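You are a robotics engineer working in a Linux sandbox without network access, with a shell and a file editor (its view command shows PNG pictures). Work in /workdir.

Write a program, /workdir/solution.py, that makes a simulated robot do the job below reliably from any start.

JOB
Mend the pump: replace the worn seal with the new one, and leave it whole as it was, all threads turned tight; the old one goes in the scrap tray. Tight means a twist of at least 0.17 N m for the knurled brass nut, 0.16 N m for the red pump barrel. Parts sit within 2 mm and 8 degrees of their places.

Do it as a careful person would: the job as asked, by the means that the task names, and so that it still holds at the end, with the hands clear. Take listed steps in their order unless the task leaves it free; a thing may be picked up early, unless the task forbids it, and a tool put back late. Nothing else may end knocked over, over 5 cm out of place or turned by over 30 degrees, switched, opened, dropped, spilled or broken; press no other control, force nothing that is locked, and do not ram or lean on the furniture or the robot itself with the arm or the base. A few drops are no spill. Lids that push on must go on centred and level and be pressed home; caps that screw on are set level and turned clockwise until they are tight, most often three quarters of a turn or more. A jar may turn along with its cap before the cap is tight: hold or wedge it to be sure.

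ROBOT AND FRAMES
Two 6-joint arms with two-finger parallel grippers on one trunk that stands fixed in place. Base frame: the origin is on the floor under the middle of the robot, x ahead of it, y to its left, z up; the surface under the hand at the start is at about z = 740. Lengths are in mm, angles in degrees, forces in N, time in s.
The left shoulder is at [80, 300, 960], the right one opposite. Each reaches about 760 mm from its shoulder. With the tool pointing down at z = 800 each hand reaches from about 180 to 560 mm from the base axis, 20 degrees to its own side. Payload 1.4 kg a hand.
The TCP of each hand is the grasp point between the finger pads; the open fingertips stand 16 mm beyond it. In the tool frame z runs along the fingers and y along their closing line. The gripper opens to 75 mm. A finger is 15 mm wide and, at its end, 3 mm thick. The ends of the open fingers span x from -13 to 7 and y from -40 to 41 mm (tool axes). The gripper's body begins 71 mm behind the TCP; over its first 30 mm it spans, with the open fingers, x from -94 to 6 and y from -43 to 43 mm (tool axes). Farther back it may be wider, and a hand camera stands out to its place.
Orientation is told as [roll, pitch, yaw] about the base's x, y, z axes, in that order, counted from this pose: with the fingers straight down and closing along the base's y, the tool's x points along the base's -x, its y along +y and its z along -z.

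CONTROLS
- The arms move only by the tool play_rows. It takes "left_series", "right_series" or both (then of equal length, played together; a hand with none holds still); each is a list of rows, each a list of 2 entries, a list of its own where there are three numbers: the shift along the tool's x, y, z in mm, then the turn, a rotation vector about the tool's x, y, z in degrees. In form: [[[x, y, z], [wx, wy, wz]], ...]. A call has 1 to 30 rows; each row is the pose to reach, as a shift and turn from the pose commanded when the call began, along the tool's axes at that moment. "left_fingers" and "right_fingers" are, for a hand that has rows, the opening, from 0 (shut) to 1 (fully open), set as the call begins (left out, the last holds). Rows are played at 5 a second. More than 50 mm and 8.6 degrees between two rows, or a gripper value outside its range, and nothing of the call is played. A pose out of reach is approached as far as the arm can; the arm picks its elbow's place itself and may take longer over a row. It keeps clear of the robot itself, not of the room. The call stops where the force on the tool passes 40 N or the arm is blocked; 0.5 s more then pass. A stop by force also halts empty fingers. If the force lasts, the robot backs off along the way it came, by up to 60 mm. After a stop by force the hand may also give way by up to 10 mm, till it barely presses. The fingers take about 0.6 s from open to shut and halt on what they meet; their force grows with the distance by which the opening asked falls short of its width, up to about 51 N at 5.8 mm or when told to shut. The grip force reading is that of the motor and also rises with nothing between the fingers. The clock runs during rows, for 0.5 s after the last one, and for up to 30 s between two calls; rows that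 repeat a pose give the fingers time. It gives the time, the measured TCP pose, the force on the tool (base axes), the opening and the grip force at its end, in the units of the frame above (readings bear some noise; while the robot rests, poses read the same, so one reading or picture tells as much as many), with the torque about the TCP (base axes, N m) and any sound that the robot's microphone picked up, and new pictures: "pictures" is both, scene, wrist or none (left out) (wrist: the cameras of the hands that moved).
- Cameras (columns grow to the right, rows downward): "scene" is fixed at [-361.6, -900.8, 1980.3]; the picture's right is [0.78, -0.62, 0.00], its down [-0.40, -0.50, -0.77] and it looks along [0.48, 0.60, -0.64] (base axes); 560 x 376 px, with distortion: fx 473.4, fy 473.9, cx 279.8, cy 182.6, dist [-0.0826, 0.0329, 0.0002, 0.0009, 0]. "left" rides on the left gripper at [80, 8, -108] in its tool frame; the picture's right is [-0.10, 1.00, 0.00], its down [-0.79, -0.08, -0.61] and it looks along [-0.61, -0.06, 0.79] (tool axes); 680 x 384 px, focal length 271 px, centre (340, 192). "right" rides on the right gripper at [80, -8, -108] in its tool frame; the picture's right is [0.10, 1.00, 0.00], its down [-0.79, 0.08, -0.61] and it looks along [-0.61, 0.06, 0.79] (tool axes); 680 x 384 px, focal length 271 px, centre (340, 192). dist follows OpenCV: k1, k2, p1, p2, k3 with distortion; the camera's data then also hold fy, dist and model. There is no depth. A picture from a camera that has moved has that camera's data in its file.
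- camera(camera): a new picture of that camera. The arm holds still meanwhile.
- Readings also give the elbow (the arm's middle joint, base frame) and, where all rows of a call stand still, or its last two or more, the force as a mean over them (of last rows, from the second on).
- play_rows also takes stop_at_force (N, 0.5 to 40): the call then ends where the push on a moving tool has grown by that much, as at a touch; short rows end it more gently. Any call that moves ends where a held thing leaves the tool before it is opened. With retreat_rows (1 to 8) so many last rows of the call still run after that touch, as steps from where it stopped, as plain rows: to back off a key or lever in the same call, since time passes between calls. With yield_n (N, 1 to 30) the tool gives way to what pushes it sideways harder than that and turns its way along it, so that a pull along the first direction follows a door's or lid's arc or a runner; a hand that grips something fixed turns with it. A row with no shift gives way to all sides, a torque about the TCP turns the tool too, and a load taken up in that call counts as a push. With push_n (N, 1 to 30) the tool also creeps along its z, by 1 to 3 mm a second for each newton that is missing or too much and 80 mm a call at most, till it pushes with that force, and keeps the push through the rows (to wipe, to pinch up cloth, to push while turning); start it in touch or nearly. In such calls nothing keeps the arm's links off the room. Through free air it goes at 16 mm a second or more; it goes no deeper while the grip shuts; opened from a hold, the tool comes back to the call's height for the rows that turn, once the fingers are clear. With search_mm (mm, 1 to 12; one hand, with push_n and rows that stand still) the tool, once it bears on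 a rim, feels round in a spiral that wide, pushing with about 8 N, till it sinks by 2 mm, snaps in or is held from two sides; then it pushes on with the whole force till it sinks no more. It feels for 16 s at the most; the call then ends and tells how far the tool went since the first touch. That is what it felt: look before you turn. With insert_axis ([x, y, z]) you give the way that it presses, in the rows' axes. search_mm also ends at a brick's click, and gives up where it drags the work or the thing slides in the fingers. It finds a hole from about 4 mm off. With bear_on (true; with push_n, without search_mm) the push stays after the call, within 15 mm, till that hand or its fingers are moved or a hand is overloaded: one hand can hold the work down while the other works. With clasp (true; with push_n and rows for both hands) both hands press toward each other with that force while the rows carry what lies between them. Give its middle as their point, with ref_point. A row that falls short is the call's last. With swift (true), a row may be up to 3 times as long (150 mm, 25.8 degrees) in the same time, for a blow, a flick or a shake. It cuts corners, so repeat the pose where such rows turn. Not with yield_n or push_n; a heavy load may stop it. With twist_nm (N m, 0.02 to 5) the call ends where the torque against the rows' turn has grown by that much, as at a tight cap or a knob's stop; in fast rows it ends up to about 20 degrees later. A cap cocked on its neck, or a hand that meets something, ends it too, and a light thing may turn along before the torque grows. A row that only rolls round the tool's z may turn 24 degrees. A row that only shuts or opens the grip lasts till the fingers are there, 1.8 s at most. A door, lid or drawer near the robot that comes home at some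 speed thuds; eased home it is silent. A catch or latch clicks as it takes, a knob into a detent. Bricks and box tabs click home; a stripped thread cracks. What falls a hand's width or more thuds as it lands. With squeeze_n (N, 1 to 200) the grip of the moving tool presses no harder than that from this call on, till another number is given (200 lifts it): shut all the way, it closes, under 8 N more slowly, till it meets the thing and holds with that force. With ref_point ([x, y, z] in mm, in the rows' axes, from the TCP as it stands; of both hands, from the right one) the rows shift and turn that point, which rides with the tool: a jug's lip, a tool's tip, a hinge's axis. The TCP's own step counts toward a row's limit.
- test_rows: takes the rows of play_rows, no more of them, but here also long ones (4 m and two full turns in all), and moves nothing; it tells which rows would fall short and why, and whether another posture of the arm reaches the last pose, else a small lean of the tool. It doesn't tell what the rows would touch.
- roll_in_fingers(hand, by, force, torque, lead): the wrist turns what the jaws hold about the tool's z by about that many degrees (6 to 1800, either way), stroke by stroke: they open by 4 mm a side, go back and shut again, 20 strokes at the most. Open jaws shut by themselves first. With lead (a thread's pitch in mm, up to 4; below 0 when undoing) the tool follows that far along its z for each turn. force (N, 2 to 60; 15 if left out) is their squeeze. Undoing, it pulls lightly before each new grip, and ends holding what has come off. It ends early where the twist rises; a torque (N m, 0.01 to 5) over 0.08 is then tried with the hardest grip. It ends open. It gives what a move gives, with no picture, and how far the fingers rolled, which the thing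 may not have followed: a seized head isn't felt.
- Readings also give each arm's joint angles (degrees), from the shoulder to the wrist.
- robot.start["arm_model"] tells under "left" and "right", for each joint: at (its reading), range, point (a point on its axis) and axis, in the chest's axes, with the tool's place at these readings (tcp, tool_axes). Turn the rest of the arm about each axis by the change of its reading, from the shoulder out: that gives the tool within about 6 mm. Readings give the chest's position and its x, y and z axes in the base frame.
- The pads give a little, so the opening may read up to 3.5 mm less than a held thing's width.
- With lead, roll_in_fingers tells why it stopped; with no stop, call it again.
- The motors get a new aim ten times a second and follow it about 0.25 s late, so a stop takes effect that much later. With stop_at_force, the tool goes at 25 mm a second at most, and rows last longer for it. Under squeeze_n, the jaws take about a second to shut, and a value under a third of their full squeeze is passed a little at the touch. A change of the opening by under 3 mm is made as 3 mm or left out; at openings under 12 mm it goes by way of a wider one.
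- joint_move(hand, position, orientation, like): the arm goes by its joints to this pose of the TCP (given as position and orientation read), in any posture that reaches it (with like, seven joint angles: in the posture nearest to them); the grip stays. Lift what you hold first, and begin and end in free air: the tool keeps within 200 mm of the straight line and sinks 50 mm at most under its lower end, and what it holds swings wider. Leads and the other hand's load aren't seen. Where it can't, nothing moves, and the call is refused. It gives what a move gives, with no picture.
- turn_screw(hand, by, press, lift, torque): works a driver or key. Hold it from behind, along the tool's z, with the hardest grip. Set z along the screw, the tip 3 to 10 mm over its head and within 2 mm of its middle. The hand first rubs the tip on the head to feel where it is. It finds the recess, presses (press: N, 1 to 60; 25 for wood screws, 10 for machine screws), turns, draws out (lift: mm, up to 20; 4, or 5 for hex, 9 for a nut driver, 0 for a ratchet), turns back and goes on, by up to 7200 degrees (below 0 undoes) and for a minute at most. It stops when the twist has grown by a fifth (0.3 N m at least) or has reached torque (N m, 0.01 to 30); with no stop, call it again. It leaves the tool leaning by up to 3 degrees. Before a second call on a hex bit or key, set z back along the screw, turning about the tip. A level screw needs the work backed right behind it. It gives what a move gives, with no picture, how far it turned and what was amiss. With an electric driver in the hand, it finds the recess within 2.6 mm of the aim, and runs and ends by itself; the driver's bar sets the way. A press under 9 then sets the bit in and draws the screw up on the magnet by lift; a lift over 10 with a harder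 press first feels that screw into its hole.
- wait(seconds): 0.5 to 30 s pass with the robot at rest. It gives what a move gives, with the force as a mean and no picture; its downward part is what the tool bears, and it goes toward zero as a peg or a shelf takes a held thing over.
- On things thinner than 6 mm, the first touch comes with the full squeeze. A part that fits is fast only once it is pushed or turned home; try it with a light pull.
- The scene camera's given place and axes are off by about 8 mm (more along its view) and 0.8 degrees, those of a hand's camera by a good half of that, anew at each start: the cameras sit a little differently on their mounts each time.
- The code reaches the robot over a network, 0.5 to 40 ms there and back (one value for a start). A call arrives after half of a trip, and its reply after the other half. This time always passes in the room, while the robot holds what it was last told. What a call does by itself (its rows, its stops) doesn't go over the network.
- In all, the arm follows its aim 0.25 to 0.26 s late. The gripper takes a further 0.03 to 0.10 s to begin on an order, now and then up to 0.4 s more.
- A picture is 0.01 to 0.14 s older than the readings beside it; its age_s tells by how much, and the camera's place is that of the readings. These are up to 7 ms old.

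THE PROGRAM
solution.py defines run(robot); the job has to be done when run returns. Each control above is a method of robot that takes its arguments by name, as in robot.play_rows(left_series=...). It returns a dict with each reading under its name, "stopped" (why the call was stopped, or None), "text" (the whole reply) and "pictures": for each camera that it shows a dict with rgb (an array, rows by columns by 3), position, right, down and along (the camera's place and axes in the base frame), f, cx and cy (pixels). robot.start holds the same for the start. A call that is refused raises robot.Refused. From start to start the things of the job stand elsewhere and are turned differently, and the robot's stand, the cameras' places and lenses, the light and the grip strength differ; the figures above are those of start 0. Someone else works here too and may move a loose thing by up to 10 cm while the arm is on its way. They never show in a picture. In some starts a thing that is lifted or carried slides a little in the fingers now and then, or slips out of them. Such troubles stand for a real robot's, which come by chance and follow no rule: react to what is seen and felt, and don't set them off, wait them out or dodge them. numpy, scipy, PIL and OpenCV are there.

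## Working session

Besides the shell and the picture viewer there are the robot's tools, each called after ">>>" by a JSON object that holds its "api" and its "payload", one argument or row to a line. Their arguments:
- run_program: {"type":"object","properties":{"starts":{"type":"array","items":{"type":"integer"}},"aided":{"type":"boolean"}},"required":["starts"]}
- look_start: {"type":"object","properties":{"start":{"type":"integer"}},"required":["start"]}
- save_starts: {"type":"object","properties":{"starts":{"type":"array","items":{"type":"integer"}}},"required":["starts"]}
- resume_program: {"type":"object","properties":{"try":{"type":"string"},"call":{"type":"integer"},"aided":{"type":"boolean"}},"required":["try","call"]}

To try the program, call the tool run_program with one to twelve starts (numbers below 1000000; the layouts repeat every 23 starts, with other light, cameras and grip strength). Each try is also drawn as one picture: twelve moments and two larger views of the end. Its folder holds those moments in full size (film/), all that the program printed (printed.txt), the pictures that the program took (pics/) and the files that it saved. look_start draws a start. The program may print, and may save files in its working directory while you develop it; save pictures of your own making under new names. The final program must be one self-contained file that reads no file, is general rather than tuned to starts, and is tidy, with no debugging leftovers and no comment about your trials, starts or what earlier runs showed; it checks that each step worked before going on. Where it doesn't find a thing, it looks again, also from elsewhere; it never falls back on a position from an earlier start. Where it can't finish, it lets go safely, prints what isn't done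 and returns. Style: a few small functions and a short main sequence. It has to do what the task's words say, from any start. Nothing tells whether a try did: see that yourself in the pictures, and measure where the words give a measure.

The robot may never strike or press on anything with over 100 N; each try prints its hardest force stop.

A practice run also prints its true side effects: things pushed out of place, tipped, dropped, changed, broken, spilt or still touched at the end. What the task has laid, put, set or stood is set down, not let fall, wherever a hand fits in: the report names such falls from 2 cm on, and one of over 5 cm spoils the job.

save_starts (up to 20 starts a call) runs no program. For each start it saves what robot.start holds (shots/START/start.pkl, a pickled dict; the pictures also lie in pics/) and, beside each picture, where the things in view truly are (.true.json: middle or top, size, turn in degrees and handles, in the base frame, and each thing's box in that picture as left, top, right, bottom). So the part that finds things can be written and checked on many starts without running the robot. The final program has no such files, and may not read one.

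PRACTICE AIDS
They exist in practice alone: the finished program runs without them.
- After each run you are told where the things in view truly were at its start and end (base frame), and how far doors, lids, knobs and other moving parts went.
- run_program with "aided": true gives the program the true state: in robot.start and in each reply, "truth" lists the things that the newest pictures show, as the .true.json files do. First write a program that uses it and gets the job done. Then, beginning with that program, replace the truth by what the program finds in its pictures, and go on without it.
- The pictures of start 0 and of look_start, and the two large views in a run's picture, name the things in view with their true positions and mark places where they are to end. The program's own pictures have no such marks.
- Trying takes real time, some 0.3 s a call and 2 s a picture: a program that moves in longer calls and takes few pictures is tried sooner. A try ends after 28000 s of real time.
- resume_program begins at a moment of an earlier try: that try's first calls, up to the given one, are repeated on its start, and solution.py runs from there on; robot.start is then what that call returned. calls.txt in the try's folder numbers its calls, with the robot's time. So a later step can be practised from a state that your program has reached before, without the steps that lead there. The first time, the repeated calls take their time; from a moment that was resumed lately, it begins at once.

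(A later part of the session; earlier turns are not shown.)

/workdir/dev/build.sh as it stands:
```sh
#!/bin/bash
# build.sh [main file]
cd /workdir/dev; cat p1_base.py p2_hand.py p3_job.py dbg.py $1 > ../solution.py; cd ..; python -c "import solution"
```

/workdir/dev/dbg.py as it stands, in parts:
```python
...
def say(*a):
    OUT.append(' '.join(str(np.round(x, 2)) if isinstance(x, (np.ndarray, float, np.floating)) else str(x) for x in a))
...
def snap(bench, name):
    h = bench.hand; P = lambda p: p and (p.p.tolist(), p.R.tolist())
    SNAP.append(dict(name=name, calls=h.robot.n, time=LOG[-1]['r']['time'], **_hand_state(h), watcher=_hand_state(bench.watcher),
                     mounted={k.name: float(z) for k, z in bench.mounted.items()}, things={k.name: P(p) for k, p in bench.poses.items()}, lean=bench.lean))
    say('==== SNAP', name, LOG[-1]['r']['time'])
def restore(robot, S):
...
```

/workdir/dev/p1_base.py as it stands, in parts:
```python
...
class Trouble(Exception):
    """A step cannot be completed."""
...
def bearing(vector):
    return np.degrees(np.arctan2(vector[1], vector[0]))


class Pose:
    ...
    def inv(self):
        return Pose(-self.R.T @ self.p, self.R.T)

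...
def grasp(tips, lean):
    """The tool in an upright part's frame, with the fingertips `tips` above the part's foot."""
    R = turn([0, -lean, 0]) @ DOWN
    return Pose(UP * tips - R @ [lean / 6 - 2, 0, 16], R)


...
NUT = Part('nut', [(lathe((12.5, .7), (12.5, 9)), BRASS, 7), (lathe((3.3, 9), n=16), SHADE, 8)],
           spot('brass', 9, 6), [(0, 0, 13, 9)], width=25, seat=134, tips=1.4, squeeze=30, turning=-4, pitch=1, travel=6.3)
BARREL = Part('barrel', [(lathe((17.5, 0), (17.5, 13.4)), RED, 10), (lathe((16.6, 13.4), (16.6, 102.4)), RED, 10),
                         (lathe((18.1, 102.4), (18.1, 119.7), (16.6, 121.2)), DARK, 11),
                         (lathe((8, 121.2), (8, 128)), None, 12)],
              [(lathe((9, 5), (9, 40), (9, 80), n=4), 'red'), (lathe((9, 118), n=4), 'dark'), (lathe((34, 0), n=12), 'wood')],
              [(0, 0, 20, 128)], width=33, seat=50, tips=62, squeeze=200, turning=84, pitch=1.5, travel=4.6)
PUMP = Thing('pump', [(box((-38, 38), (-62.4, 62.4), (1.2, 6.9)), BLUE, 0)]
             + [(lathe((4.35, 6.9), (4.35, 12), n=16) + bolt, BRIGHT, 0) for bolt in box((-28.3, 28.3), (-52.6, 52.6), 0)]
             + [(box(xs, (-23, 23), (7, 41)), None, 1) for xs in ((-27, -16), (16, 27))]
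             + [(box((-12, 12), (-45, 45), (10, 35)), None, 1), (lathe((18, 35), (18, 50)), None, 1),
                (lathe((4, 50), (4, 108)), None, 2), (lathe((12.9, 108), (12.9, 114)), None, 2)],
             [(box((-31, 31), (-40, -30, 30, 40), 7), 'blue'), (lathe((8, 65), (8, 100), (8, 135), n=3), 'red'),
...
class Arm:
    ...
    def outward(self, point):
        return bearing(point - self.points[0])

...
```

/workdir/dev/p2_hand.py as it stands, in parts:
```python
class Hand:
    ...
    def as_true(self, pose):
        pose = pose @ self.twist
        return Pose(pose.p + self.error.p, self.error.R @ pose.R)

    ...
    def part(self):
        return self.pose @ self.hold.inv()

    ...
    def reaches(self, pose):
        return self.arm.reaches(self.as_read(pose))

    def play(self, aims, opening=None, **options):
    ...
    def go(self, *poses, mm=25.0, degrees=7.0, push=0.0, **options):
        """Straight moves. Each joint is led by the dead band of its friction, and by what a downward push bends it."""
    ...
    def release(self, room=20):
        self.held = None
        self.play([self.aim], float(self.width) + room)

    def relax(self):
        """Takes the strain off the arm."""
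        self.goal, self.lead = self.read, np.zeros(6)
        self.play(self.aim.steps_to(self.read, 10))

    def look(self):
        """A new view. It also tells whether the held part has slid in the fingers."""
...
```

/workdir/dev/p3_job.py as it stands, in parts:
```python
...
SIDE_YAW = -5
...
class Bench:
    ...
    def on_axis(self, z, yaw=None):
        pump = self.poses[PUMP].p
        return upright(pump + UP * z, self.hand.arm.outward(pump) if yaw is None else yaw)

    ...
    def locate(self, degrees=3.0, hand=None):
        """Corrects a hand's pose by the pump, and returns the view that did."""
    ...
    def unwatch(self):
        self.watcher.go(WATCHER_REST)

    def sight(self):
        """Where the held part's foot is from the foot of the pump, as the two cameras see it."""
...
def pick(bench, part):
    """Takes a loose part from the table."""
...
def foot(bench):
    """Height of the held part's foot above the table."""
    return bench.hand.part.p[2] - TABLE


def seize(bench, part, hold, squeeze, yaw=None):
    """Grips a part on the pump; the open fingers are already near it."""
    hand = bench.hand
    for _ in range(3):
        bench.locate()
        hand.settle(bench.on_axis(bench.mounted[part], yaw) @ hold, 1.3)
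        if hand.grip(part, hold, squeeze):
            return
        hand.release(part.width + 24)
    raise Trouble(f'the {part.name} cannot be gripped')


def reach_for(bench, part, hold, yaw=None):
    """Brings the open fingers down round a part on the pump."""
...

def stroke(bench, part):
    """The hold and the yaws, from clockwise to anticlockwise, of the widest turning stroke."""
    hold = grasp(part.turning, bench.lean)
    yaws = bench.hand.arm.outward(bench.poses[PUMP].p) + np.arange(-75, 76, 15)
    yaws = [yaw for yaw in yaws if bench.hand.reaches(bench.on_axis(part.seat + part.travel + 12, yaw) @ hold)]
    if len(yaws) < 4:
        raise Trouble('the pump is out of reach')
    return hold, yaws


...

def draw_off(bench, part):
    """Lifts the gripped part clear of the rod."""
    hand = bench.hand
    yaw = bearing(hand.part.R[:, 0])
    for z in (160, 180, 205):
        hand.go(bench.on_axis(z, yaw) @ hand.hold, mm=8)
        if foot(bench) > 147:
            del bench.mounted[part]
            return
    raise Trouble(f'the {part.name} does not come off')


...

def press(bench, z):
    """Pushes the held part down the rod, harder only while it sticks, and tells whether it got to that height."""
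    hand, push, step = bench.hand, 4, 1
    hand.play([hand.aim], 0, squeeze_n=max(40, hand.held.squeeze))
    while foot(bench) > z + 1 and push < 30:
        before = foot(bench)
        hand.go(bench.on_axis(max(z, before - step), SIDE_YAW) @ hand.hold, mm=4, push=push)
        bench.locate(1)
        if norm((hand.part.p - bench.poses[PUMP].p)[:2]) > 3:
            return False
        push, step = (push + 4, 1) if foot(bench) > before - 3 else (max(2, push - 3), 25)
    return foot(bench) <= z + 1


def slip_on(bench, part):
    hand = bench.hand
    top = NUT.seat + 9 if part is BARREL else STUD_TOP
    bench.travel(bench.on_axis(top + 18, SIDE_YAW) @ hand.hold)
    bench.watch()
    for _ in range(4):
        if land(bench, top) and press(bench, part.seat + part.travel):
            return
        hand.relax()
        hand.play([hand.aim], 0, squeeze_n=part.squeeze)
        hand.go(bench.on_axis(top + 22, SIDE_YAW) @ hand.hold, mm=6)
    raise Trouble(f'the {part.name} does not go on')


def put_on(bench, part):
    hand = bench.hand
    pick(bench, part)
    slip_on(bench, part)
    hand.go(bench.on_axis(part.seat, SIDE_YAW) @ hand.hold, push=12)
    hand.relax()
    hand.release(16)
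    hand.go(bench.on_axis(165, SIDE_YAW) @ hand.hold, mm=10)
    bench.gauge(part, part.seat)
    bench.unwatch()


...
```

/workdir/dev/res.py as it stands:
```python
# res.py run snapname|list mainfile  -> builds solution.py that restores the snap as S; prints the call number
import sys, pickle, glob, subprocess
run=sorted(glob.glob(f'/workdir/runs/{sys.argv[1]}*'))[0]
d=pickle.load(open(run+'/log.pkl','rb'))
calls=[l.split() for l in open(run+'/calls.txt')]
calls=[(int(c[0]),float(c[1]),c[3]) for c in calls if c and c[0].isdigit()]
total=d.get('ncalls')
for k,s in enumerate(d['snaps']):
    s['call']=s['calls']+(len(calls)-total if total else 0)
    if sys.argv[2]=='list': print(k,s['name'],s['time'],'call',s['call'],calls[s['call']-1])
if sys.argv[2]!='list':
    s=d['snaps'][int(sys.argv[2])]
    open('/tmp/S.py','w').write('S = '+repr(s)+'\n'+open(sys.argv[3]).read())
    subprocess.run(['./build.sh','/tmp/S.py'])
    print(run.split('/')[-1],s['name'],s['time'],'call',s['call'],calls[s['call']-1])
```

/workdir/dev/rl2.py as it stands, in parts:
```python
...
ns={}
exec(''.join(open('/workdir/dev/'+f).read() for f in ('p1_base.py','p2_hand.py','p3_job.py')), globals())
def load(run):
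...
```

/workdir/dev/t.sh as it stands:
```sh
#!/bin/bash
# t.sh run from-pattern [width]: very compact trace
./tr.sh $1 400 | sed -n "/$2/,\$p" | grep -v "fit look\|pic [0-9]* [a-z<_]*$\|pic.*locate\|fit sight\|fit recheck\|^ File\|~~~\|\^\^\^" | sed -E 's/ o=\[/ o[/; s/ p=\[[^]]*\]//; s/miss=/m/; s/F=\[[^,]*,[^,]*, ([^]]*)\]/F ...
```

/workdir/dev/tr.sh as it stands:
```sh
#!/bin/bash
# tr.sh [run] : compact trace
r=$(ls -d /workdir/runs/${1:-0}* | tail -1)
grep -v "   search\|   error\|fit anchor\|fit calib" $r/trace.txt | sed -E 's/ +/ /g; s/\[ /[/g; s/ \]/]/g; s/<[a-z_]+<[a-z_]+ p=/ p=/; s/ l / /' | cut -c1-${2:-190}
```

```bash
cd /workdir/dev; ./t.sh 0 "SNAP slip_on" 125 | grep -v " r go\|shiver\|go<travel\|pick\|grip"
```

```text
==== SNAP slip_on new seal 542.7
 544.4 go o[0.1 -21.7 -16.2] m[-1.5 -1.3 8.] Fz=-1.3 Tz=-0.05 w=25.4 g=1.4 part=[525.6 19.5 149.9]
 546.5 go o[-0.1 -21.8 -4.9] m[-0.8 -0.9 4.3] Fz=1.1 Tz=-0.03 w=25.4 g=1.4 part=[479.4 107. 154.7]
 SIGHT [-2.79 -3.17 155.08] tilt [0.08 0.85] T 474, 102, 899.0 t1
 SIGHT [-0.37 0.87 153.19] tilt [0.09 0.02] T 477, 106, 897.0 t0
 SIGHT [1.3 0.14 144.68] tilt [0.25 0.48] T 479, 105, 888.0 t0
 SIGHT [0.23 -0.1 144.26] tilt [0.13 0.74] T 478, 105, 888.0 t0
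 562.9 sink o[0.2 -21. -5.1] m[-0.1 0.3 -1.4] Fz=0.8 Tz=0.02 w=26.5 g=16.7 part=[478.2 106.1 140.4]
 SIGHT [-0.89 0.05 141.99] tilt [0.08 1.22] T 477, 105, 885.0 t1
 567.6 press o[-0. -21. -5.] m[-0.1 0.1 -0.3] Fz=0.7 Tz=0.03 w=27.3 g=30.8 part=[477.8 105.9 142.]
 568.4 go o[-0.3 -22. -5.] m[1.4 0.8 -0.1] Fz=6.6 Tz=-0.04 w=27.3 g=30.7 part=[477.3 105.3 141.1]
 569.2 go o[-0.2 -21.8 -5.] m[1.2 0.4 -0.2] Fz=10.1 Tz=-0.01 w=27.3 g=31.4 part=[477.4 105.7 140.4]
 570.1 go o[-0.3 -21.9 -5.1] m[1.2 0.1 -0.] Fz=11.6 Tz=-0.02 w=27.3 g=30.7 part=[477.5 105.9 140.3]
 571.0 go o[-0.2 -21.4 -5.] m[2. -0. 8.3] Fz=11.7 Tz=0.01 w=27.3 g=31.3 part=[476.5 106.1 131.5]
 573.0 go o[-0.3 -22.1 -5.] m[0.1 0.2 -1.] Fz=15.6 Tz=0.0 w=27.3 g=31.0 part=[478.6 105.9 116.]
 573.9 go o[-0.2 -22.2 -4.8] m[0.6 -1.2 -1.4] Fz=9.5 Tz=0.04 w=27.3 g=30.6 part=[478.2 107.3 116.4]
 574.7 go o[0. -21.9 -5.1] m[2.1 0.7 -0.] Fz=14.0 Tz=0.0 w=27.3 g=31.2 part=[476.5 105.5 115.]
 575.7 go<put_on o[0. -22.1 -5.2] m[1. 0.8 -1.6] Fz=14.2 Tz=-0.1 w=27.3 g=30.6 part=[477.7 105.4 116.6]
 577.4 relax<put_on o[-0.2 -22.4 -5.1] m[-1.1 -0.3 -2.3] Fz=-0.6 Tz=0.01 w=27.3 g=30.2 part=[478.8 105.6 118.9]
 578.4 release<put_on o[-0.2 -22.4 -5.2] m[-1. 0.1 -2.1] Fz=-0.5 Tz=0.01 w=43.3 g=0.0
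 579.9 go<put_on o[0.1 -21.6 -5.1] m[-0.1 -0.7 5.1] Fz=-2.4 Tz=0.0 w=43.3 g=0.0
 fit gauge 0.68 d [-0.22 -0.1 0.65] [-0. -0. -0.]
 fit gauge 0.7 d [-0.22 -0.1 -3.34] [-0. -0. -0.]
 fit gauge 0.69 d [-0.23 -0.1 -8.33] [-0. -0. -0.]
 fit gauge 0.15 d [0.36 -0.22 -0.29] [0. -0. -0.]
 fit gauge 0.12 d [-0.19 -0.08 0.22] [-0. -0. -0.]
 GAUGE new seal 115.66 T 477, 105, 860.0 t0
==== SNAP put_on spreader 583.8
 584.5 go o[0. -20.7 -5.3] m[-0.2 -0.3 4.] Fz=-2.3 Tz=-0.01 w=43.3 g=0.0
 587.6 go o[0.1 -14.7 -22.7] m[1. -1.2 0.8] Fz=3.4 Tz=0.11 w=40.6 g=0.0
 589.1 go o[0.2 -14.7 -22.9] m[1.3 -0.6 1.1] Fz=4.0 Tz=-0.02 w=40.6 g=0.0
 596.0 go o[0. -14.6 -22.6] m[-0.3 -1.3 0.8] Fz=-4.2 Tz=0.03 w=19.5 g=26.4 part=[321.1 189.1 46.4]
==== SNAP slip_on spreader 596.0
 597.6 go o[-0. -14.8 -22.7] m[0.1 -1.7 1.5] Fz=-4.1 Tz=-0.01 w=19.5 g=26.8 part=[322.5 188.6 156.5]
 600.2 go o[-0.1 -15.2 -4.8] m[-0. 0.4 -0.6] Fz=-2.0 Tz=-0.09 w=19.5 g=26.5 part=[478.9 105.7 159.6]
 SIGHT [2.27 1.93 160.06] tilt [-0.27 -0.21] T 478, 107, 908.0 t0
 SIGHT [-1.46 -1.13 154.45] tilt [0.13 0.02] T 475, 104, 902.0 t0
 SIGHT [-0.63 -0.05 144.87] tilt [0.88 0.69] T 476, 105, 892.0 t1
 SIGHT [0.77 -0.32 145.27] tilt [0.86 0.37] T 478, 105, 892.0 t1
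 619.1 sink o[1.1 -14. -5.4] m[-0.4 0.4 -1.] Fz=-0.2 Tz=0.0 w=19.5 g=26.7 part=[479. 105.8 140.]
 SIGHT [0.56 0.04 138.78] tilt [1.05 0.83] T 478, 105, 886.0 t2
 623.2 press o[1. -14. -5.3] m[-0.4 -0.5 0.9] Fz=-0.3 Tz=0.02 w=19.5 g=34.9 part=[479.3 106.2 138.8]
 624.0 go o[0.5 -14. -5.1] m[-0.1 0. 14.9] Fz=0.8 Tz=0.03 w=19.5 g=34.5 part=[478.5 106.4 122.8]
 625.6 go o[0.2 -14.5 -5.] m[0.4 0. 0.1] Fz=6.9 Tz=0.04 w=19.5 g=34.2 part=[478.2 106.2 117.9]
 626.5 go o[-0.1 -14.8 -4.8] m[0.7 -0.3 -0.2] Fz=8.8 Tz=0.05 w=19.5 g=33.7 part=[478. 106.5 118.4]
 627.3 go o[-0. -14.8 -4.9] m[0.7 -0.2 -0.6] Fz=13.2 Tz=-0.04 w=19.5 g=33.7 part=[478.1 106.3 118.7]
 628.2 go o[-0.2 -14.7 -4.9] m[0.9 -0.5 -0.1] Fz=13.5 Tz=-0.04 w=19.5 g=34.0 part=[477.8 106.6 118.2]
 629.1 go o[-0.2 -14.8 -5.] m[0.7 -0.1 -0.5] Fz=17.6 Tz=-0.03 w=19.5 g=33.9 part=[478. 106.2 118.6]
 630.0 go o[-0.1 -14.8 -5.] m[0.7 0. -0.3] Fz=22.1 Tz=0.01 w=19.5 g=33.8 part=[478. 106.1 118.4]
 630.9 go o[0.2 -14.1 -5.] m[2.8 -1.3 3.4] Fz=24.6 Tz=0.05 w=19.5 g=34.8 part=[475.6 107.6 114.6]
 633.5 relax o[-0.6 -16.1 -4.6] m[-3.2 1.5 -7.5] Fz=-0.4 Tz=0.0 w=19.5 g=34.2 part=[482. 104.5 126.6]
 634.3 slip_on<put_on o[-0.6 -16.1 -4.6] m[-3.3 1.5 -7.6] Fz=2.4 Tz=0.0 w=19.5 g=34.1 part=[482.1 104.5 126.7]
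 636.4 go o[-0.1 -14.9 -4.8] m[-0.7 -0.6 1.6] Fz=-3.0 Tz=0.02 w=19.5 g=34.2 part=[479.5 106.7 161.4]
 SIGHT [-3.05 1.65 152.78] tilt [0.36 1.4] T 474, 107, 900.0 t1
 SIGHT [-0.63 0.81 153.31] tilt [0.15 0.17] T 476, 106, 901.0 t0
 SIGHT [1. -0.22 145.27] tilt [0.22 0.71] T 478, 105, 892.0 t1
 645.0 sink o[0.4 -13.8 -5.] m[0.2 -0.2 -1.7] Fz=0.1 Tz=-0.07 w=19.5 g=34.1 part=[478.7 106.5 140.7]
 SIGHT [0.22 0.26 140.81] tilt [0.36 1.1] T 477, 105, 888.0 t1
 649.1 press o[0.3 -13.8 -4.9] m[-0.4 -0.2 -0.3] Fz=-1.1 Tz=0.03 w=19.5 g=34.3 part=[479. 106.3 140.8]
 649.8 go o[0.2 -13.9 -4.8] m[0.4 -0.1 14.] Fz=1.4 Tz=-0.02 w=19.5 g=33.7 part=[477.9 106.4 125.7]
 651.7 go o[-0.1 -14.5 -4.8] m[0.2 0.1 -0.2] Fz=7.0 Tz=0.02 w=19.5 g=34.0 part=[478.4 106. 118.2]
 652.6 go o[-0.2 -14.7 -4.8] m[0.9 0.6 -1.6] Fz=6.9 Tz=0.06 w=19.5 g=33.9 part=[477.8 105.5 119.6]
 653.5 go o[-0.1 -14.7 -4.8] m[0.7 -0.5 -0.6] Fz=9.6 Tz=0.07 w=19.5 g=33.8 part=[477.9 106.6 119.1]
 654.4 go o[-0. -14.6 -4.6] m[0.7 -1.6 -0.1] Fz=8.5 Tz=0.02 w=19.5 g=34.3 part=[478. 107.7 118.4]
 655.2 go o[-0. -14.7 -4.9] m[0.8 0.1 -0.2] Fz=13.0 Tz=0.05 w=19.5 g=34.1 part=[477.8 106. 118.5]
 656.1 go o[-0.2 -14.6 -4.8] m[1. -0.6 -0.5] Fz=17.8 Tz=0.17 w=19.5 g=34.1 part=[477.6 106.7 118.9]
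 657.0 go o[0. -14.7 -4.8] m[0.7 0. -0.3] Fz=21.5 Tz=0.06 w=19.5 g=34.1 part=[478. 106.1 118.6]
 658.0 go o[0.3 -14. -5.] m[3. 0.3 3.5] Fz=24.6 Tz=-0.04 w=19.5 g=34.3 part=[475.4 106. 114.9]
 660.7 relax o[-0.5 -15.7 -4.6] m[-2.8 0.6 -8.1] Fz=0.8 Tz=0.01 w=19.5 g=34.2 part=[486.4 104.3 127.8]
 661.4 slip_on<put_on o[-0.5 -15.7 -4.6] m[-2.8 0.7 -8.1] Fz=1.1 Tz=-0.01 w=19.5 g=34.7 part=[486.4 104.2 127.8]
 663.4 go o[-1.4 -30.9 -4.3] m[-7.9 3.6 -4.2] Fz=0.4 Tz=-0.02 w=19.5 g=34.2 part=[487.3 102. 167.8]
 SIGHT [-0.25 -1.85 156.27] tilt [-1.34 -6.83] T 473, 104, 904.0 t7
 SIGHT [-1.87 -0.48 154.33] tilt [-0.02 -0.14] T 475, 105, 902.0 t1
 SIGHT [-0.28 -0.1 144.53] tilt [0.63 0.44] T 477, 105, 891.0 t1
 SIGHT [0.28 0.12 144.53] tilt [0.69 0.34] T 477, 105, 892.0 t1
 675.3 sink o[0.8 -22. -5.2] m[-0.6 1. -1.5] Fz=1.7 Tz=-0.01 w=19.5 g=33.9 part=[478.9 105.6 140.5]
 SIGHT [0.57 -0.25 140.4] tilt [0.74 0.59] T 478, 105, 888.0 t1
 679.4 press o[0.7 -22. -5.2] m[-0.3 -0.3 -0.1] Fz=-0.1 Tz=0.01 w=19.5 g=33.7 part=[479.3 105.9 140.5]
 680.1 go o[0.1 -22. -5.] m[0.5 0.1 10.8] Fz=0.1 Tz=0.05 w=19.5 g=34.3 part=[478. 106.1 128.6]
 682.0 go o[0. -22.5 -4.9] m[-1.3 0.1 0.2] Fz=5.5 Tz=0.01 w=19.5 g=33.9 part=[480. 106.1 117.8]
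 682.9 go<put_on o[-0.2 -22.3 -5.] m[0.4 0.4 0.9] Fz=13.7 Tz=-0.04 w=19.5 g=34.1 part=[478.2 105.6 117.1]
 684.6 relax<put_on o[-0.1 -22.7 -5.] m[-1.1 0.1 -2.1] Fz=1.6 Tz=-0.02 w=19.5 g=33.4 part=[479.5 105.6 119.3]
 685.5 release<put_on o[-0.3 -22.8 -4.9] m[-1.7 0.1 -2.7] Fz=1.3 Tz=0.03 w=35.5 g=0.0
 687.1 go<put_on o[0. -22.1 -5.1] m[-0.1 -0.4 5.3] Fz=-2.0 Tz=0.0 w=35.5 g=0.1
 fit gauge 0.85 d [-0.06 0.06 -0.15] [-0. -0. 0.]
 fit gauge 0.85 d [-0.06 0.06 -4.14] [-0. -0. 0.]
 fit gauge 0.26 d [-0.06 0. -3.88] [-0. 0. -0.]
 fit gauge 0.23 d [0.26 0.04 0.15] [0. 0. 0.]
 fit gauge 0.26 d [0.3 0.2 -1.34] [0. 0. 0.]
 GAUGE spreader 117.85 T 477, 105, 866.0 t0
==== SNAP before nut 690.9
 691.6 go o[0.1 -21.7 -4.9] m[0.4 -0.4 5.] Fz=-3.3 Tz=-0.02 w=35.5 g=0.0
 695.0 go o[-0.1 -14.8 -38.1] m[0.6 -0.2 0.9] Fz=3.1 Tz=0.05 w=45.2 g=0.2
==== SNAP slip_on nut 704.9
 706.5 go o[-0.1 -14.6 -38.2] m[0.3 -1.4 3.5] Fz=-4.0 Tz=0.0 w=23.8 g=27.1 part=[298.6 112.9 154.5]
 709.0 go o[-0.1 -14.9 -4.7] m[0.7 -1.1 0.6] Fz=-1.9 Tz=-0.12 w=23.8 g=27.3 part=[478. 107.2 158.4]
 SIGHT [1.14 -0.38 157.6] tilt [-0.19 0.24] T 478, 105, 902.0 t1
 SIGHT [0.72 1.69 152.8] tilt [0.1 0.03] T 478, 107, 897.0 t0
 SIGHT [-0.68 -0.2 143.72] tilt [-0.15 1.21] T 476, 105, 888.0 t2
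 SIGHT [1.18 -0.05 143.39] tilt [-0.06 0.81] T 478, 105, 887.0 t1
 SIGHT [0.38 -0.19 143.13] tilt [-0.23 1.03] T 478, 105, 887.0 t1
 728.0 sink o[-0.1 -13.8 -4.7] m[-0.5 0.6 -1.] Fz=0.0 Tz=0.01 w=23.8 g=26.9 part=[479.1 105.6 140.]
 SIGHT [-0.53 0.12 140.72] tilt [-0.12 1.31] T 477, 105, 884.0 t0
 732.1 press<slip_on o[-0.2 -13.8 -4.8] m[-0.1 -0.2 -0.3] Fz=-0.1 Tz=0.05 w=23.8 g=34.5 part=[478.2 106.3 140.7]
==== SNAP nut on tip 732.1
```

```bash
cd /workdir/dev; python - <<'E'
s=open('p3_job.py').read()
a=s.index("def stroke("); b=s.index("def draw_off(")
s=s[:a]+'''def stroke(bench, hold, z):
    """The clockwise and the anticlockwise end of the widest turning stroke."""
    yaws = bench.hand.arm.outward(bench.poses[PUMP].p) + np.arange(-75, 76, 15)
    yaws = [yaw for yaw in yaws if bench.hand.reaches(bench.on_axis(z + 12, yaw) @ hold)]
    if len(yaws) < 4:
        raise Trouble('the pump is out of reach')
    return yaws[0], yaws[-1]


def swing(bench, z, hold, yaw, **options):
    """Turns the hand about the rod."""
    hand = bench.hand
    now = bearing((hand.as_true(hand.goal) @ hold.inv()).R[:, 0])
    yaws = np.linspace(now, yaw, 2 + int(abs(yaw - now) / (2 * options.get('degrees', 7))))[1:]
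    hand.go(*[bench.on_axis(z, yaw) @ hold for yaw in yaws], **options)


def follows(bench, z, lift=14):
    """Whether the gripped part follows a light pull."""
    hand, before = bench.hand, foot(bench)
    yaw = bearing(hand.part.R[:, 0])
    hand.go(bench.on_axis(z + lift, yaw) @ hand.hold, mm=7)
    if foot(bench) > before + 6:
        return True
    hand.go(bench.on_axis(z, yaw) @ hand.hold, mm=7)
    return False


def unscrew(bench, part):
    """Turns the part, stroke by stroke, till it follows a light pull."""
    hand, hold = bench.hand, grasp(part.turning, bench.lean)
    first, last = stroke(bench, hold, part.seat + part.travel)
    advance = part.pitch * (last - first) / 360
    reach_for(bench, part, hold, first)
    for done in np.arange(advance, 1.6 * part.travel, advance):
        seize(bench, part, hold, 200, first)
        z = bench.mounted[part] = part.seat + min(done, part.travel)
        swing(bench, z, hold, last)
        if done > .6 * part.travel and follows(bench, z, 14 if done < 1.2 * part.travel else 30):
            return
        hand.release(24)
        swing(bench, z, hold, first)
    raise Trouble(f'the {part.name} does not come loose')


'''+s[b:]
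a=s.index("def press("); b=s.index("def slip_on(")
s=s[:a]+'''def press(bench, z):
    """Pushes the held part down the rod, harder only while it sticks, and tells whether it got to that height."""
    hand, push, step = bench.hand, 4, 1
    hand.play([hand.aim], 0, squeeze_n=200)
    while foot(bench) > z + 3:
        before = foot(bench)
        hand.go(bench.on_axis(max(z, before - step), SIDE_YAW) @ hand.hold, mm=4, push=push)
        bench.locate(1)
        if push > 30 or norm((hand.part.p - bench.poses[PUMP].p)[:2]) > 3.5:
            return False
        push, step = (push + 4, 1) if foot(bench) > before - 3 else (push, 25)
    for push in (push + 2, push / 2, 2):
        hand.go(bench.on_axis(z, SIDE_YAW) @ hand.hold, push=push)
    return True


'''+s[b:]
s=s.replace('''    hand.go(bench.on_axis(part.seat, SIDE_YAW) @ hand.hold, push=12)
    hand.relax()
''','')
open('p3_job.py','w').write(s)
E
cat > e21.py <<'E'
def main(robot):
    bench = restore(robot, S); hand = bench.hand; part = NUT
    hand.play([hand.aim], 0, squeeze_n=200)
    z = part.seat + part.travel; hold = hand.hold
    hand.go(bench.on_axis(z, SIDE_YAW) @ hold, push=4); bench.sight()
    bench.unwatch()
    first, last = stroke(bench, hold, z); say('stroke', first, last)
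    for k in range(3):
        swing(bench, z, hold, last, push=4); hand.look()
        swing(bench, z, hold, first, push=4, twist_nm=.3); hand.look()
        if not follows(bench, z): break
        hand.look(); return
    hand.look(); snap(bench, 'started')
    hold = grasp(part.turning, 15)
    for k in range(20):
        z = bench.mounted[part] = max(part.seat, z - .417)
        if k == 11: snap(bench, 'late')
        hand.release(24); swing(bench, z, hold, last)
        seize(bench, part, hold, 200, last)
        swing(bench, z - .4, hold, first, twist_nm=.2, degrees=7 if k < 11 else 3)
        if hand.stopped: say('STOPPED', hand.stopped, robot.last['text']); break
    hand.look()
E
python res.py 028 list | tail -1;  python res.py 028 -1 e21.py
```

```text
6 nut on tip 732.1 call 461 (461, 732.1, 'play_rows')
028_start1 nut on tip 732.1 call 461 (461, 732.1, 'play_rows')
```

>>> {"api": "resume_program", "payload": {
  "try": "028_start1",
  "call": 461,
  "aided": true
}}

```text
start 1: the program ran to its end; ended at 1006 s after 101 calls; force stops 0; side effects: pp nut is still touched; picture: runs/029_start1/film.png
truly, at the start (base frame, mm): new seal middle [538.0, 7.0, 745.0], turned -40.0 degrees; red pump barrel middle [477.0, 105.0, 854.0], turned -90.0 degrees; scrap top [358.0, -49.0, 744.0], turned 162.0 degrees; brush wheel middle [437.0, -290.0, 756.0], turned -75.0 degrees; front orange clip middle [432.0, -433.0, 776.0], turned to 80.0 degrees (shut 0.0, open 80.0); brush wheel middle [517.0, -300.0, 756.0], turned -84.0 degrees; paddle wheel middle [512.0, -235.0, 756.0], turned -100.0 degrees; black handle middle [470.0, -180.0, 751.0], turned -86.0 degrees; blue cleaner tub middle [461.0, -425.0, 764.0], turned -90.0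 degrees; back orange clip middle [512.0, -433.0, 776.0], turned to 80.0 degrees (shut 0.0, open 80.0); yellow sponge middle [437.0, -550.0, 767.0], turned -76.0 degrees; scrap tray middle [358.0, -49.0, 751.0], turned 162.0 degrees; leaflet middle [726.0, -425.0, 873.0], turned -90.0 degrees; clear cleaner lid middle [517.0, -615.0, 758.0], turned -87.0 degrees; leaflet middle [739.0, 32.0, 873.0], turned -96.0 degrees
truly, at the end (base frame, mm): new seal middle [477.0, 105.0, 860.0], turned -27.0 degrees; white spreader middle [477.0, 105.0, 866.0], turned -72.0 degrees; knurled brass nut middle [477.0, 105.0, 878.0], turned -59.0 degrees; red pump barrel middle [393.0, 369.0, 804.0], turned 62.0 degrees; worn seal middle [362.0, -47.0, 749.0], turned -122.0 degrees; scrap top [358.0, -49.0, 744.0], turned 162.0 degrees; front orange clip middle [432.0, -433.0, 776.0], turned to 80.0 degrees (shut 0.0, open 80.0); scrap tray middle [358.0, -49.0, 751.0], turned 162.0 degrees; brush wheel middle [437.0, -290.0, 756.0], turned -75.0 degrees; blue cleaner tub middle [461.0, -425.0, 764.0], turned -90.0 degrees; leaflet middle [739.0, 32.0, 873.0], turned -96.0 degrees; back orange clip middle [512.0, -433.0, 776.0], turned to 80.0 degrees (shut 0.0, open 80.0); yellow sponge middle [437.0, -550.0, 767.0], turned -76.0 degrees; black handle middle [470.0, -180.0, 751.0], turned -86.0 degrees; paddle wheel middle [512.0, -235.0, 756.0], turned -100.0 degrees; clear cleaner lid middle [517.0, -615.0, 758.0], turned -87.0 degrees
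truly, parts that move: front orange clip turns from 0 (shut) to 80 (open) degrees: 80 at the start, 80 to 80 on the way, 80 at the end; back orange clip turns from 0 (shut) to 80 (open) degrees: 80 at the start, 80 to 80 on the way, 80 at the end
real 229 cpu 3 pics 20 last late
```

```bash
cd /workdir/dev; ./t.sh 0 "restore" 135 | grep -v " r go\|release\|grip\|^left\|^right" | head -90
```

```text
 732.1 restore o[0.3 -12.8 -7.5] m[0. 0. 0.] Fz=0.1 Tz=-0.02 w=23.8 g=34.3
 732.1 r restore o[3.3 -30.5 52.] m[0. 0. 0.] Fz=-2.6 Tz=-0.07 w=0.0 g=44.9
 733.4 o[-0.2 -13.8 -4.9] m[-0.1 -0.7 -0.3] Fz=-0.5 Tz=0.03 w=23.4 g=57.2 part=[478.2 106.8 140.7]
 734.2 go o[-0.2 -14.6 -5.1] m[0.9 0.2 -0.4] Fz=6.7 Tz=-0.07 w=23.4 g=57.3 part=[477.7 105.8 140.6]
 SIGHT [0.15 -0.02 140.05] tilt [-0.22 0.53] T 477, 105, 884.0 t0
stroke -99.85 50.15
 740.1 go<swing o[0.3 -14.6 47.4] m[1.3 0.1 1.1] Fz=1.7 Tz=-0.56 w=23.8 g=58.0 part=[477.7 106.2 138.5]
 pic 2 hold [2.23 -0.09 18.99] [-0. -15.08 0.] part [477.7 106.19 138.51] T 477, 105, 884.0 t0
 748.3 go<swing o[-0.7 -14.8 -99.6] m[1. -1.3 1.8] Fz=0.2 Tz=0.11 w=23.8 g=57.9 part=[477.5 107. 137.9]
 pic 3 hold [2.23 -0.09 18.99] [-0. -15.08 0.] part [477.47 106.99 137.91] T 477, 105, 884.0 t0
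 749.5 go<follows o[-1.2 -14.6 -99.5] m[1.3 -1. 15.1] Fz=-8.0 Tz=0.11 w=23.8 g=58.2 part=[477.1 107.4 139.2]
 750.5 go<follows o[-0.6 -14.8 -99.6] m[0.6 -0.5 1.8] Fz=6.3 Tz=-0.06 w=23.8 g=58.0 part=[478. 106.8 138.5]
 pic 4 hold [2.23 -0.09 18.99] [-0. -15.08 0.] part [478. 106.78 138.51] T 477, 105, 884.0 t0
==== SNAP started 750.5
 756.9 go<swing o[-0.3 -14.9 50.1] m[-0.1 -0.8 -0.7] Fz=-1.8 Tz=-0.09 w=47.6 g=0.0
 760.1 shiver o[0. -14.9 50.1] m[-0.2 -0.3 0.5] Fz=-0.7 Tz=0.01 w=47.6 g=0.1
 767.2 go<swing o[-0.1 -15. -99.7] m[-0.1 -1.3 1.1] Fz=0.8 Tz=0.13 w=23.0 g=58.7 part=[478.9 107.4 138.4]
 773.1 go<swing o[-0.4 -15. 50.2] m[-1.1 0.5 -0.8] Fz=-1.5 Tz=-0.08 w=47.2 g=0.0
 781.9 go<swing o[-0. -15. -99.4] m[0.3 0.2 -0.6] Fz=1.3 Tz=0.08 w=22.2 g=57.8 part=[478.5 105.9 139.6]
 787.9 go<swing o[-0.1 -14.8 50.5] m[-1.4 -0.5 -1.] Fz=-1.0 Tz=-0.13 w=46.4 g=0.0
 791.1 shiver o[-0.4 -15.3 50.5] m[-1.7 -0.4 -2.9] Fz=1.7 Tz=0.03 w=46.4 g=0.1
 794.2 shiver o[0.3 -14.8 50.] m[1.4 0.3 1.7] Fz=1.0 Tz=0.01 w=46.4 g=0.1
 797.4 shiver o[0.1 -15. 50.2] m[0.5 -0.2 0.8] Fz=0.4 Tz=0.02 w=46.4 g=0.1
 804.5 go<swing o[-0.1 -14.7 -99.7] m[-0.3 -1.5 1.1] Fz=0.8 Tz=0.11 w=23.8 g=57.8 part=[479.1 107.7 137.6]
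 810.5 go<swing o[-0. -14.9 50.3] m[-0.5 0.1 -0.8] Fz=0.4 Tz=-0.04 w=47.6 g=0.0
 818.9 go<swing o[-0. -15.1 -99.6] m[0.3 0.1 -0.8] Fz=-0.2 Tz=0.16 w=23.4 g=58.5 part=[478.4 106.1 139.1]
 824.8 go<swing o[-0.3 -15. 50.1] m[-0.3 0. -0.5] Fz=-2.1 Tz=-0.07 w=47.6 g=0.2
 833.6 go<swing o[0.1 -15.1 -99.7] m[0. 0.4 -1.] Fz=2.7 Tz=0.12 w=22.2 g=58.0 part=[478.8 105.7 138.8]
 839.5 go<swing o[-0.3 -14.8 50.2] m[-1.5 -0. -0.1] Fz=0.6 Tz=-0.04 w=46.0 g=0.1
 848.4 go<swing o[-0.3 -15.1 -99.4] m[0.2 1. -0.2] Fz=0.4 Tz=0.07 w=23.4 g=58.0 part=[478.6 105.1 137.6]
 854.3 go<swing o[-0.2 -14.9 50.2] m[-1.6 -0.4 -0.8] Fz=-1.4 Tz=-0.12 w=47.6 g=0.1
 857.5 shiver o[-0.4 -15.1 50.4] m[-0.8 0.2 -0.8] Fz=-1.1 Tz=0.03 w=47.6 g=0.0
 864.7 go<swing o[-0.1 -15. -99.2] m[-0.2 -0.6 -0.4] Fz=-0.9 Tz=0.07 w=23.4 g=57.4 part=[479. 106.8 137.4]
 870.6 go<swing o[-0.5 -14.9 50.4] m[-1.1 -0.1 -0.6] Fz=0.3 Tz=-0.07 w=47.6 g=0.1
 879.8 go<swing o[-0.2 -15.2 -99.5] m[0.2 0.4 -0.8] Fz=1.4 Tz=0.13 w=22.2 g=58.1 part=[478.5 105.7 137.4]
 885.7 go<swing o[-0.1 -14.8 50.] m[-0.7 -0.3 -0.7] Fz=-1.4 Tz=-0.09 w=46.0 g=0.1
 895.0 go<swing o[-0.1 -15.3 -99.8] m[-0. 0.8 -0.5] Fz=0.0 Tz=0.1 w=23.4 g=58.4 part=[478.8 105.2 136.7]
 901.7 go<swing o[-0.5 -14.9 50.3] m[-1.6 0.1 -1.2] Fz=-0.4 Tz=-0.1 w=47.6 g=0.0
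 905.0 shiver o[-0.3 -15. 50.2] m[-1.1 0.9 -2.5] Fz=-1.7 Tz=0.0 w=47.6 g=0.1
 908.1 shiver o[0.6 -15. 50.] m[1.4 -1.1 1.5] Fz=-0.9 Tz=-0.01 w=47.6 g=0.0
 911.3 shiver o[-0.2 -14.9 50.1] m[0.3 0.3 0.3] Fz=-2.0 Tz=0.0 w=47.6 g=0.0
 918.2 go<swing o[-0.2 -14.7 -99.8] m[-0.2 -1.2 0.6] Fz=-0.3 Tz=0.1 w=23.8 g=57.9 part=[478.9 107.4 135.1]
 924.2 go<swing o[-0.2 -14.8 50.2] m[-1.8 0.4 -1.2] Fz=1.7 Tz=-0.09 w=47.6 g=0.0
 927.4 shiver o[0.2 -15. 50.2] m[0.2 -0.6 1.9] Fz=-0.5 Tz=0.01 w=47.6 g=0.1
 930.6 shiver o[-0.1 -15.1 50.3] m[-0.7 -0.5 -1.2] Fz=-0.7 Tz=0.01 w=47.6 g=0.1
 933.7 shiver o[0.1 -14.8 49.9] m[0.7 0.1 1.5] Fz=-1.4 Tz=0.04 w=47.6 g=0.1
 941.0 go<swing o[-0.5 -14.6 -99.5] m[-0.1 -1.9 1.9] Fz=0.1 Tz=0.13 w=22.2 g=57.7 part=[478.8 108.2 133.4]
==== SNAP late 941.0
 947.0 go<swing o[-0.2 -14.9 50.4] m[-0.9 -0.2 -0.9] Fz=-1.3 Tz=-0.1 w=46.4 g=0.1
 950.2 shiver o[-0.2 -15.1 50.2] m[-1.3 0.7 -0.9] Fz=0.5 Tz=-0.01 w=46.4 g=0.0
 953.4 shiver o[-0.2 -15. 50.2] m[-0.1 0.1 -1.] Fz=0.3 Tz=-0.01 w=46.4 g=0.0
 963.4 go<swing o[0.1 -15. -36.2] m[4.1 -0.9 -0.6] Fz=0.3 Tz=0.11 w=23.4 g=56.9 part=[479. 106.7 135.5]
 968.4 go<swing o[-0.2 -15. -99.5] m[0.1 -0.5 -0.3] Fz=0.9 Tz=0.08 w=22.2 g=51.5 part=[478.7 106.6 135.2]
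 974.3 go<swing o[-0.2 -15. 50.4] m[-1.5 -0. -0.9] Fz=-1.5 Tz=-0.11 w=46.4 g=0.0
 977.5 shiver o[0.2 -14.8 50.1] m[0.9 -0.2 0.7] Fz=-0.7 Tz=0.03 w=46.4 g=0.0
 986.8 go<swing o[0.4 -14.9 -36.2] m[4.4 -1.2 0.6] Fz=2.5 Tz=0.09 w=23.8 g=58.0 part=[478.7 107. 133.9]
 991.8 go<swing o[0.2 -14.5 -99.7] m[0.3 -1.3 0.8] Fz=-0.1 Tz=0.13 w=23.8 g=58.5 part=[478.6 107.5 133.7]
 997.7 go<swing o[-0.3 -14.9 50.3] m[-0.4 -0.3 -0.9] Fz=-1.6 Tz=-0.07 w=47.6 g=0.0
1005.6 go<swing o[0.1 -15.7 -2.8] m[0. 0. 0.] Fz=0.7 Tz=-0.05 w=23.4 g=57.9 part=[481.1 106.7 135.3]
 ! stopped in row 20 (left hand): the torque grew by the amount asked; the commanded pose is now the measured one
STOPPED stopped in row 20 (left hand): the torque grew by the amount asked; the commanded pose is now the measured one time: 1005.6
chest position: [-0, 0.1, 960.2]
chest axes: [[1, 0, 0.0], [0, 1, 0.0], [0, 0, 1.0]]
stopped in row 20 (left hand): the torque grew by the amount asked; the commanded pose is now the measured one
 pic 19 hold [-0.54 0. 12.14] [0. -15. 0.] part [481.1 106.68 135.3] T 477, 105, 878.0 t0
```

```bash
cd /workdir/dev; sed -i 's/hand.settle(bench.on_axis(bench.mounted\[part\], yaw) @ hold, 1.3)/hand.settle(bench.on_axis(bench.mounted[part], yaw) @ hold, 2.5)/' p3_job.py
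cat > e22.py <<'E'
def main(robot):
    bench = restore(robot, S); hand = bench.hand; part = NUT
    hand.play([hand.aim], 0, squeeze_n=200)
    z = part.seat + part.travel; hold = hand.hold
    hand.go(bench.on_axis(z, SIDE_YAW) @ hold, push=4)
    bench.unwatch()
    first, last = stroke(bench, hold, z)
    swing(bench, z, hold, first, push=4, twist_nm=.3)
    if follows(bench, z): return
    hold = grasp(part.turning, 15)
    for k in range(20):
        z = bench.mounted[part] = max(part.seat, z - .417)
        hand.release(24); swing(bench, z, hold, last)
        seize(bench, part, hold, 200, last)
        swing(bench, z - .4, hold, first, twist_nm=.2, degrees=7 if k < 11 else 3)
        if hand.stopped: say('STOPPED', k); break
    y0 = bearing(hand.part.R[:, 0]); out = []
    for d in [*range(0, 14, 1), *range(14, -12, -1)]:
        hand.go(bench.on_axis(z, y0 + d) @ hold); hand.play([hand.aim] * 3)
        out.append((d, round(bearing(hand.part.R[:, 0]) - y0, 1), float(hand.torque[2])))
        if hand.torque[2] > .6: break
    say('CURVE', out)
    hand.relax(); hand.release(24); hand.go(bench.on_axis(170, y0) @ hold, mm=10)
    snap(bench, 'nut on')
    pick(bench, BARREL)
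    slip_on(bench, BARREL)
    snap(bench, 'barrel on')
E
python res.py 028 -1 e22.py
```

```text
028_start1 nut on tip 732.1 call 461 (461, 732.1, 'play_rows')
```

>>> {"api": "resume_program", "payload": {
  "try": "028_start1",
  "call": 461,
  "aided": true
}}

```text
start 1: the program ran to its end; ended at 1214 s after 303 calls; force stops 0; side effects: pp barrel is still touched; picture: runs/030_start1/film.png
truly, at the start (base frame, mm): new seal middle [538.0, 7.0, 745.0], turned -40.0 degrees; red pump barrel middle [477.0, 105.0, 854.0], turned -90.0 degrees; scrap top [358.0, -49.0, 744.0], turned 162.0 degrees; brush wheel middle [437.0, -290.0, 756.0], turned -75.0 degrees; front orange clip middle [432.0, -433.0, 776.0], turned to 80.0 degrees (shut 0.0, open 80.0); brush wheel middle [517.0, -300.0, 756.0], turned -84.0 degrees; paddle wheel middle [512.0, -235.0, 756.0], turned -100.0 degrees; black handle middle [470.0, -180.0, 751.0], turned -86.0 degrees; blue cleaner tub middle [461.0, -425.0, 764.0], turned -90.0 degrees; back orange clip middle [512.0, -433.0, 776.0], turned to 80.0 degrees (shut 0.0, open 80.0); yellow sponge middle [437.0, -550.0, 767.0], turned -76.0 degrees; scrap tray middle [358.0, -49.0, 751.0], turned 162.0 degrees; leaflet middle [726.0, -425.0, 873.0], turned -90.0 degrees; clear cleaner lid middle [517.0, -615.0, 758.0], turned -87.0 degrees; leaflet middle [739.0, 32.0, 873.0], turned -96.0 degrees
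truly, at the end (base frame, mm): new seal middle [477.0, 105.0, 860.0], turned -27.0 degrees; white spreader middle [477.0, 105.0, 866.0], turned -72.0 degrees; knurled brass nut middle [477.0, 105.0, 878.0], turned -65.0 degrees; red pump barrel middle [475.0, 106.0, 962.0], turned 41.0 degrees; black handle middle [470.0, -180.0, 751.0], turned -86.0 degrees; paddle wheel middle [512.0, -235.0, 756.0], turned -100.0 degrees; scrap tray middle [358.0, -49.0, 751.0], turned 162.0 degrees; leaflet middle [739.0, 32.0, 873.0], turned -96.0 degrees; brush wheel middle [517.0, -300.0, 756.0], turned -84.0 degrees; brush wheel middle [437.0, -290.0, 756.0], turned -75.0 degrees; blue cleaner tub middle [461.0, -425.0, 764.0], turned -90.0 degrees; leaflet middle [726.0, -425.0, 873.0], turned -90.0 degrees
truly, parts that move: front orange clip turns from 0 (shut) to 80 (open) degrees: 80 at the start, 80 to 80 on the way, 80 at the end; back orange clip turns from 0 (shut) to 80 (open) degrees: 80 at the start, 80 to 80 on the way, 80 at the end
                                        ~^^^^^^^^^^^^^^^^
  File "solution.py", line 901, in slip_on
    raise Trouble(f'the {part.name} does not go on')
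<run_path>.Trouble: the barrel does not go on

real 546 cpu 8 pics 92 last slip_on barrel
```

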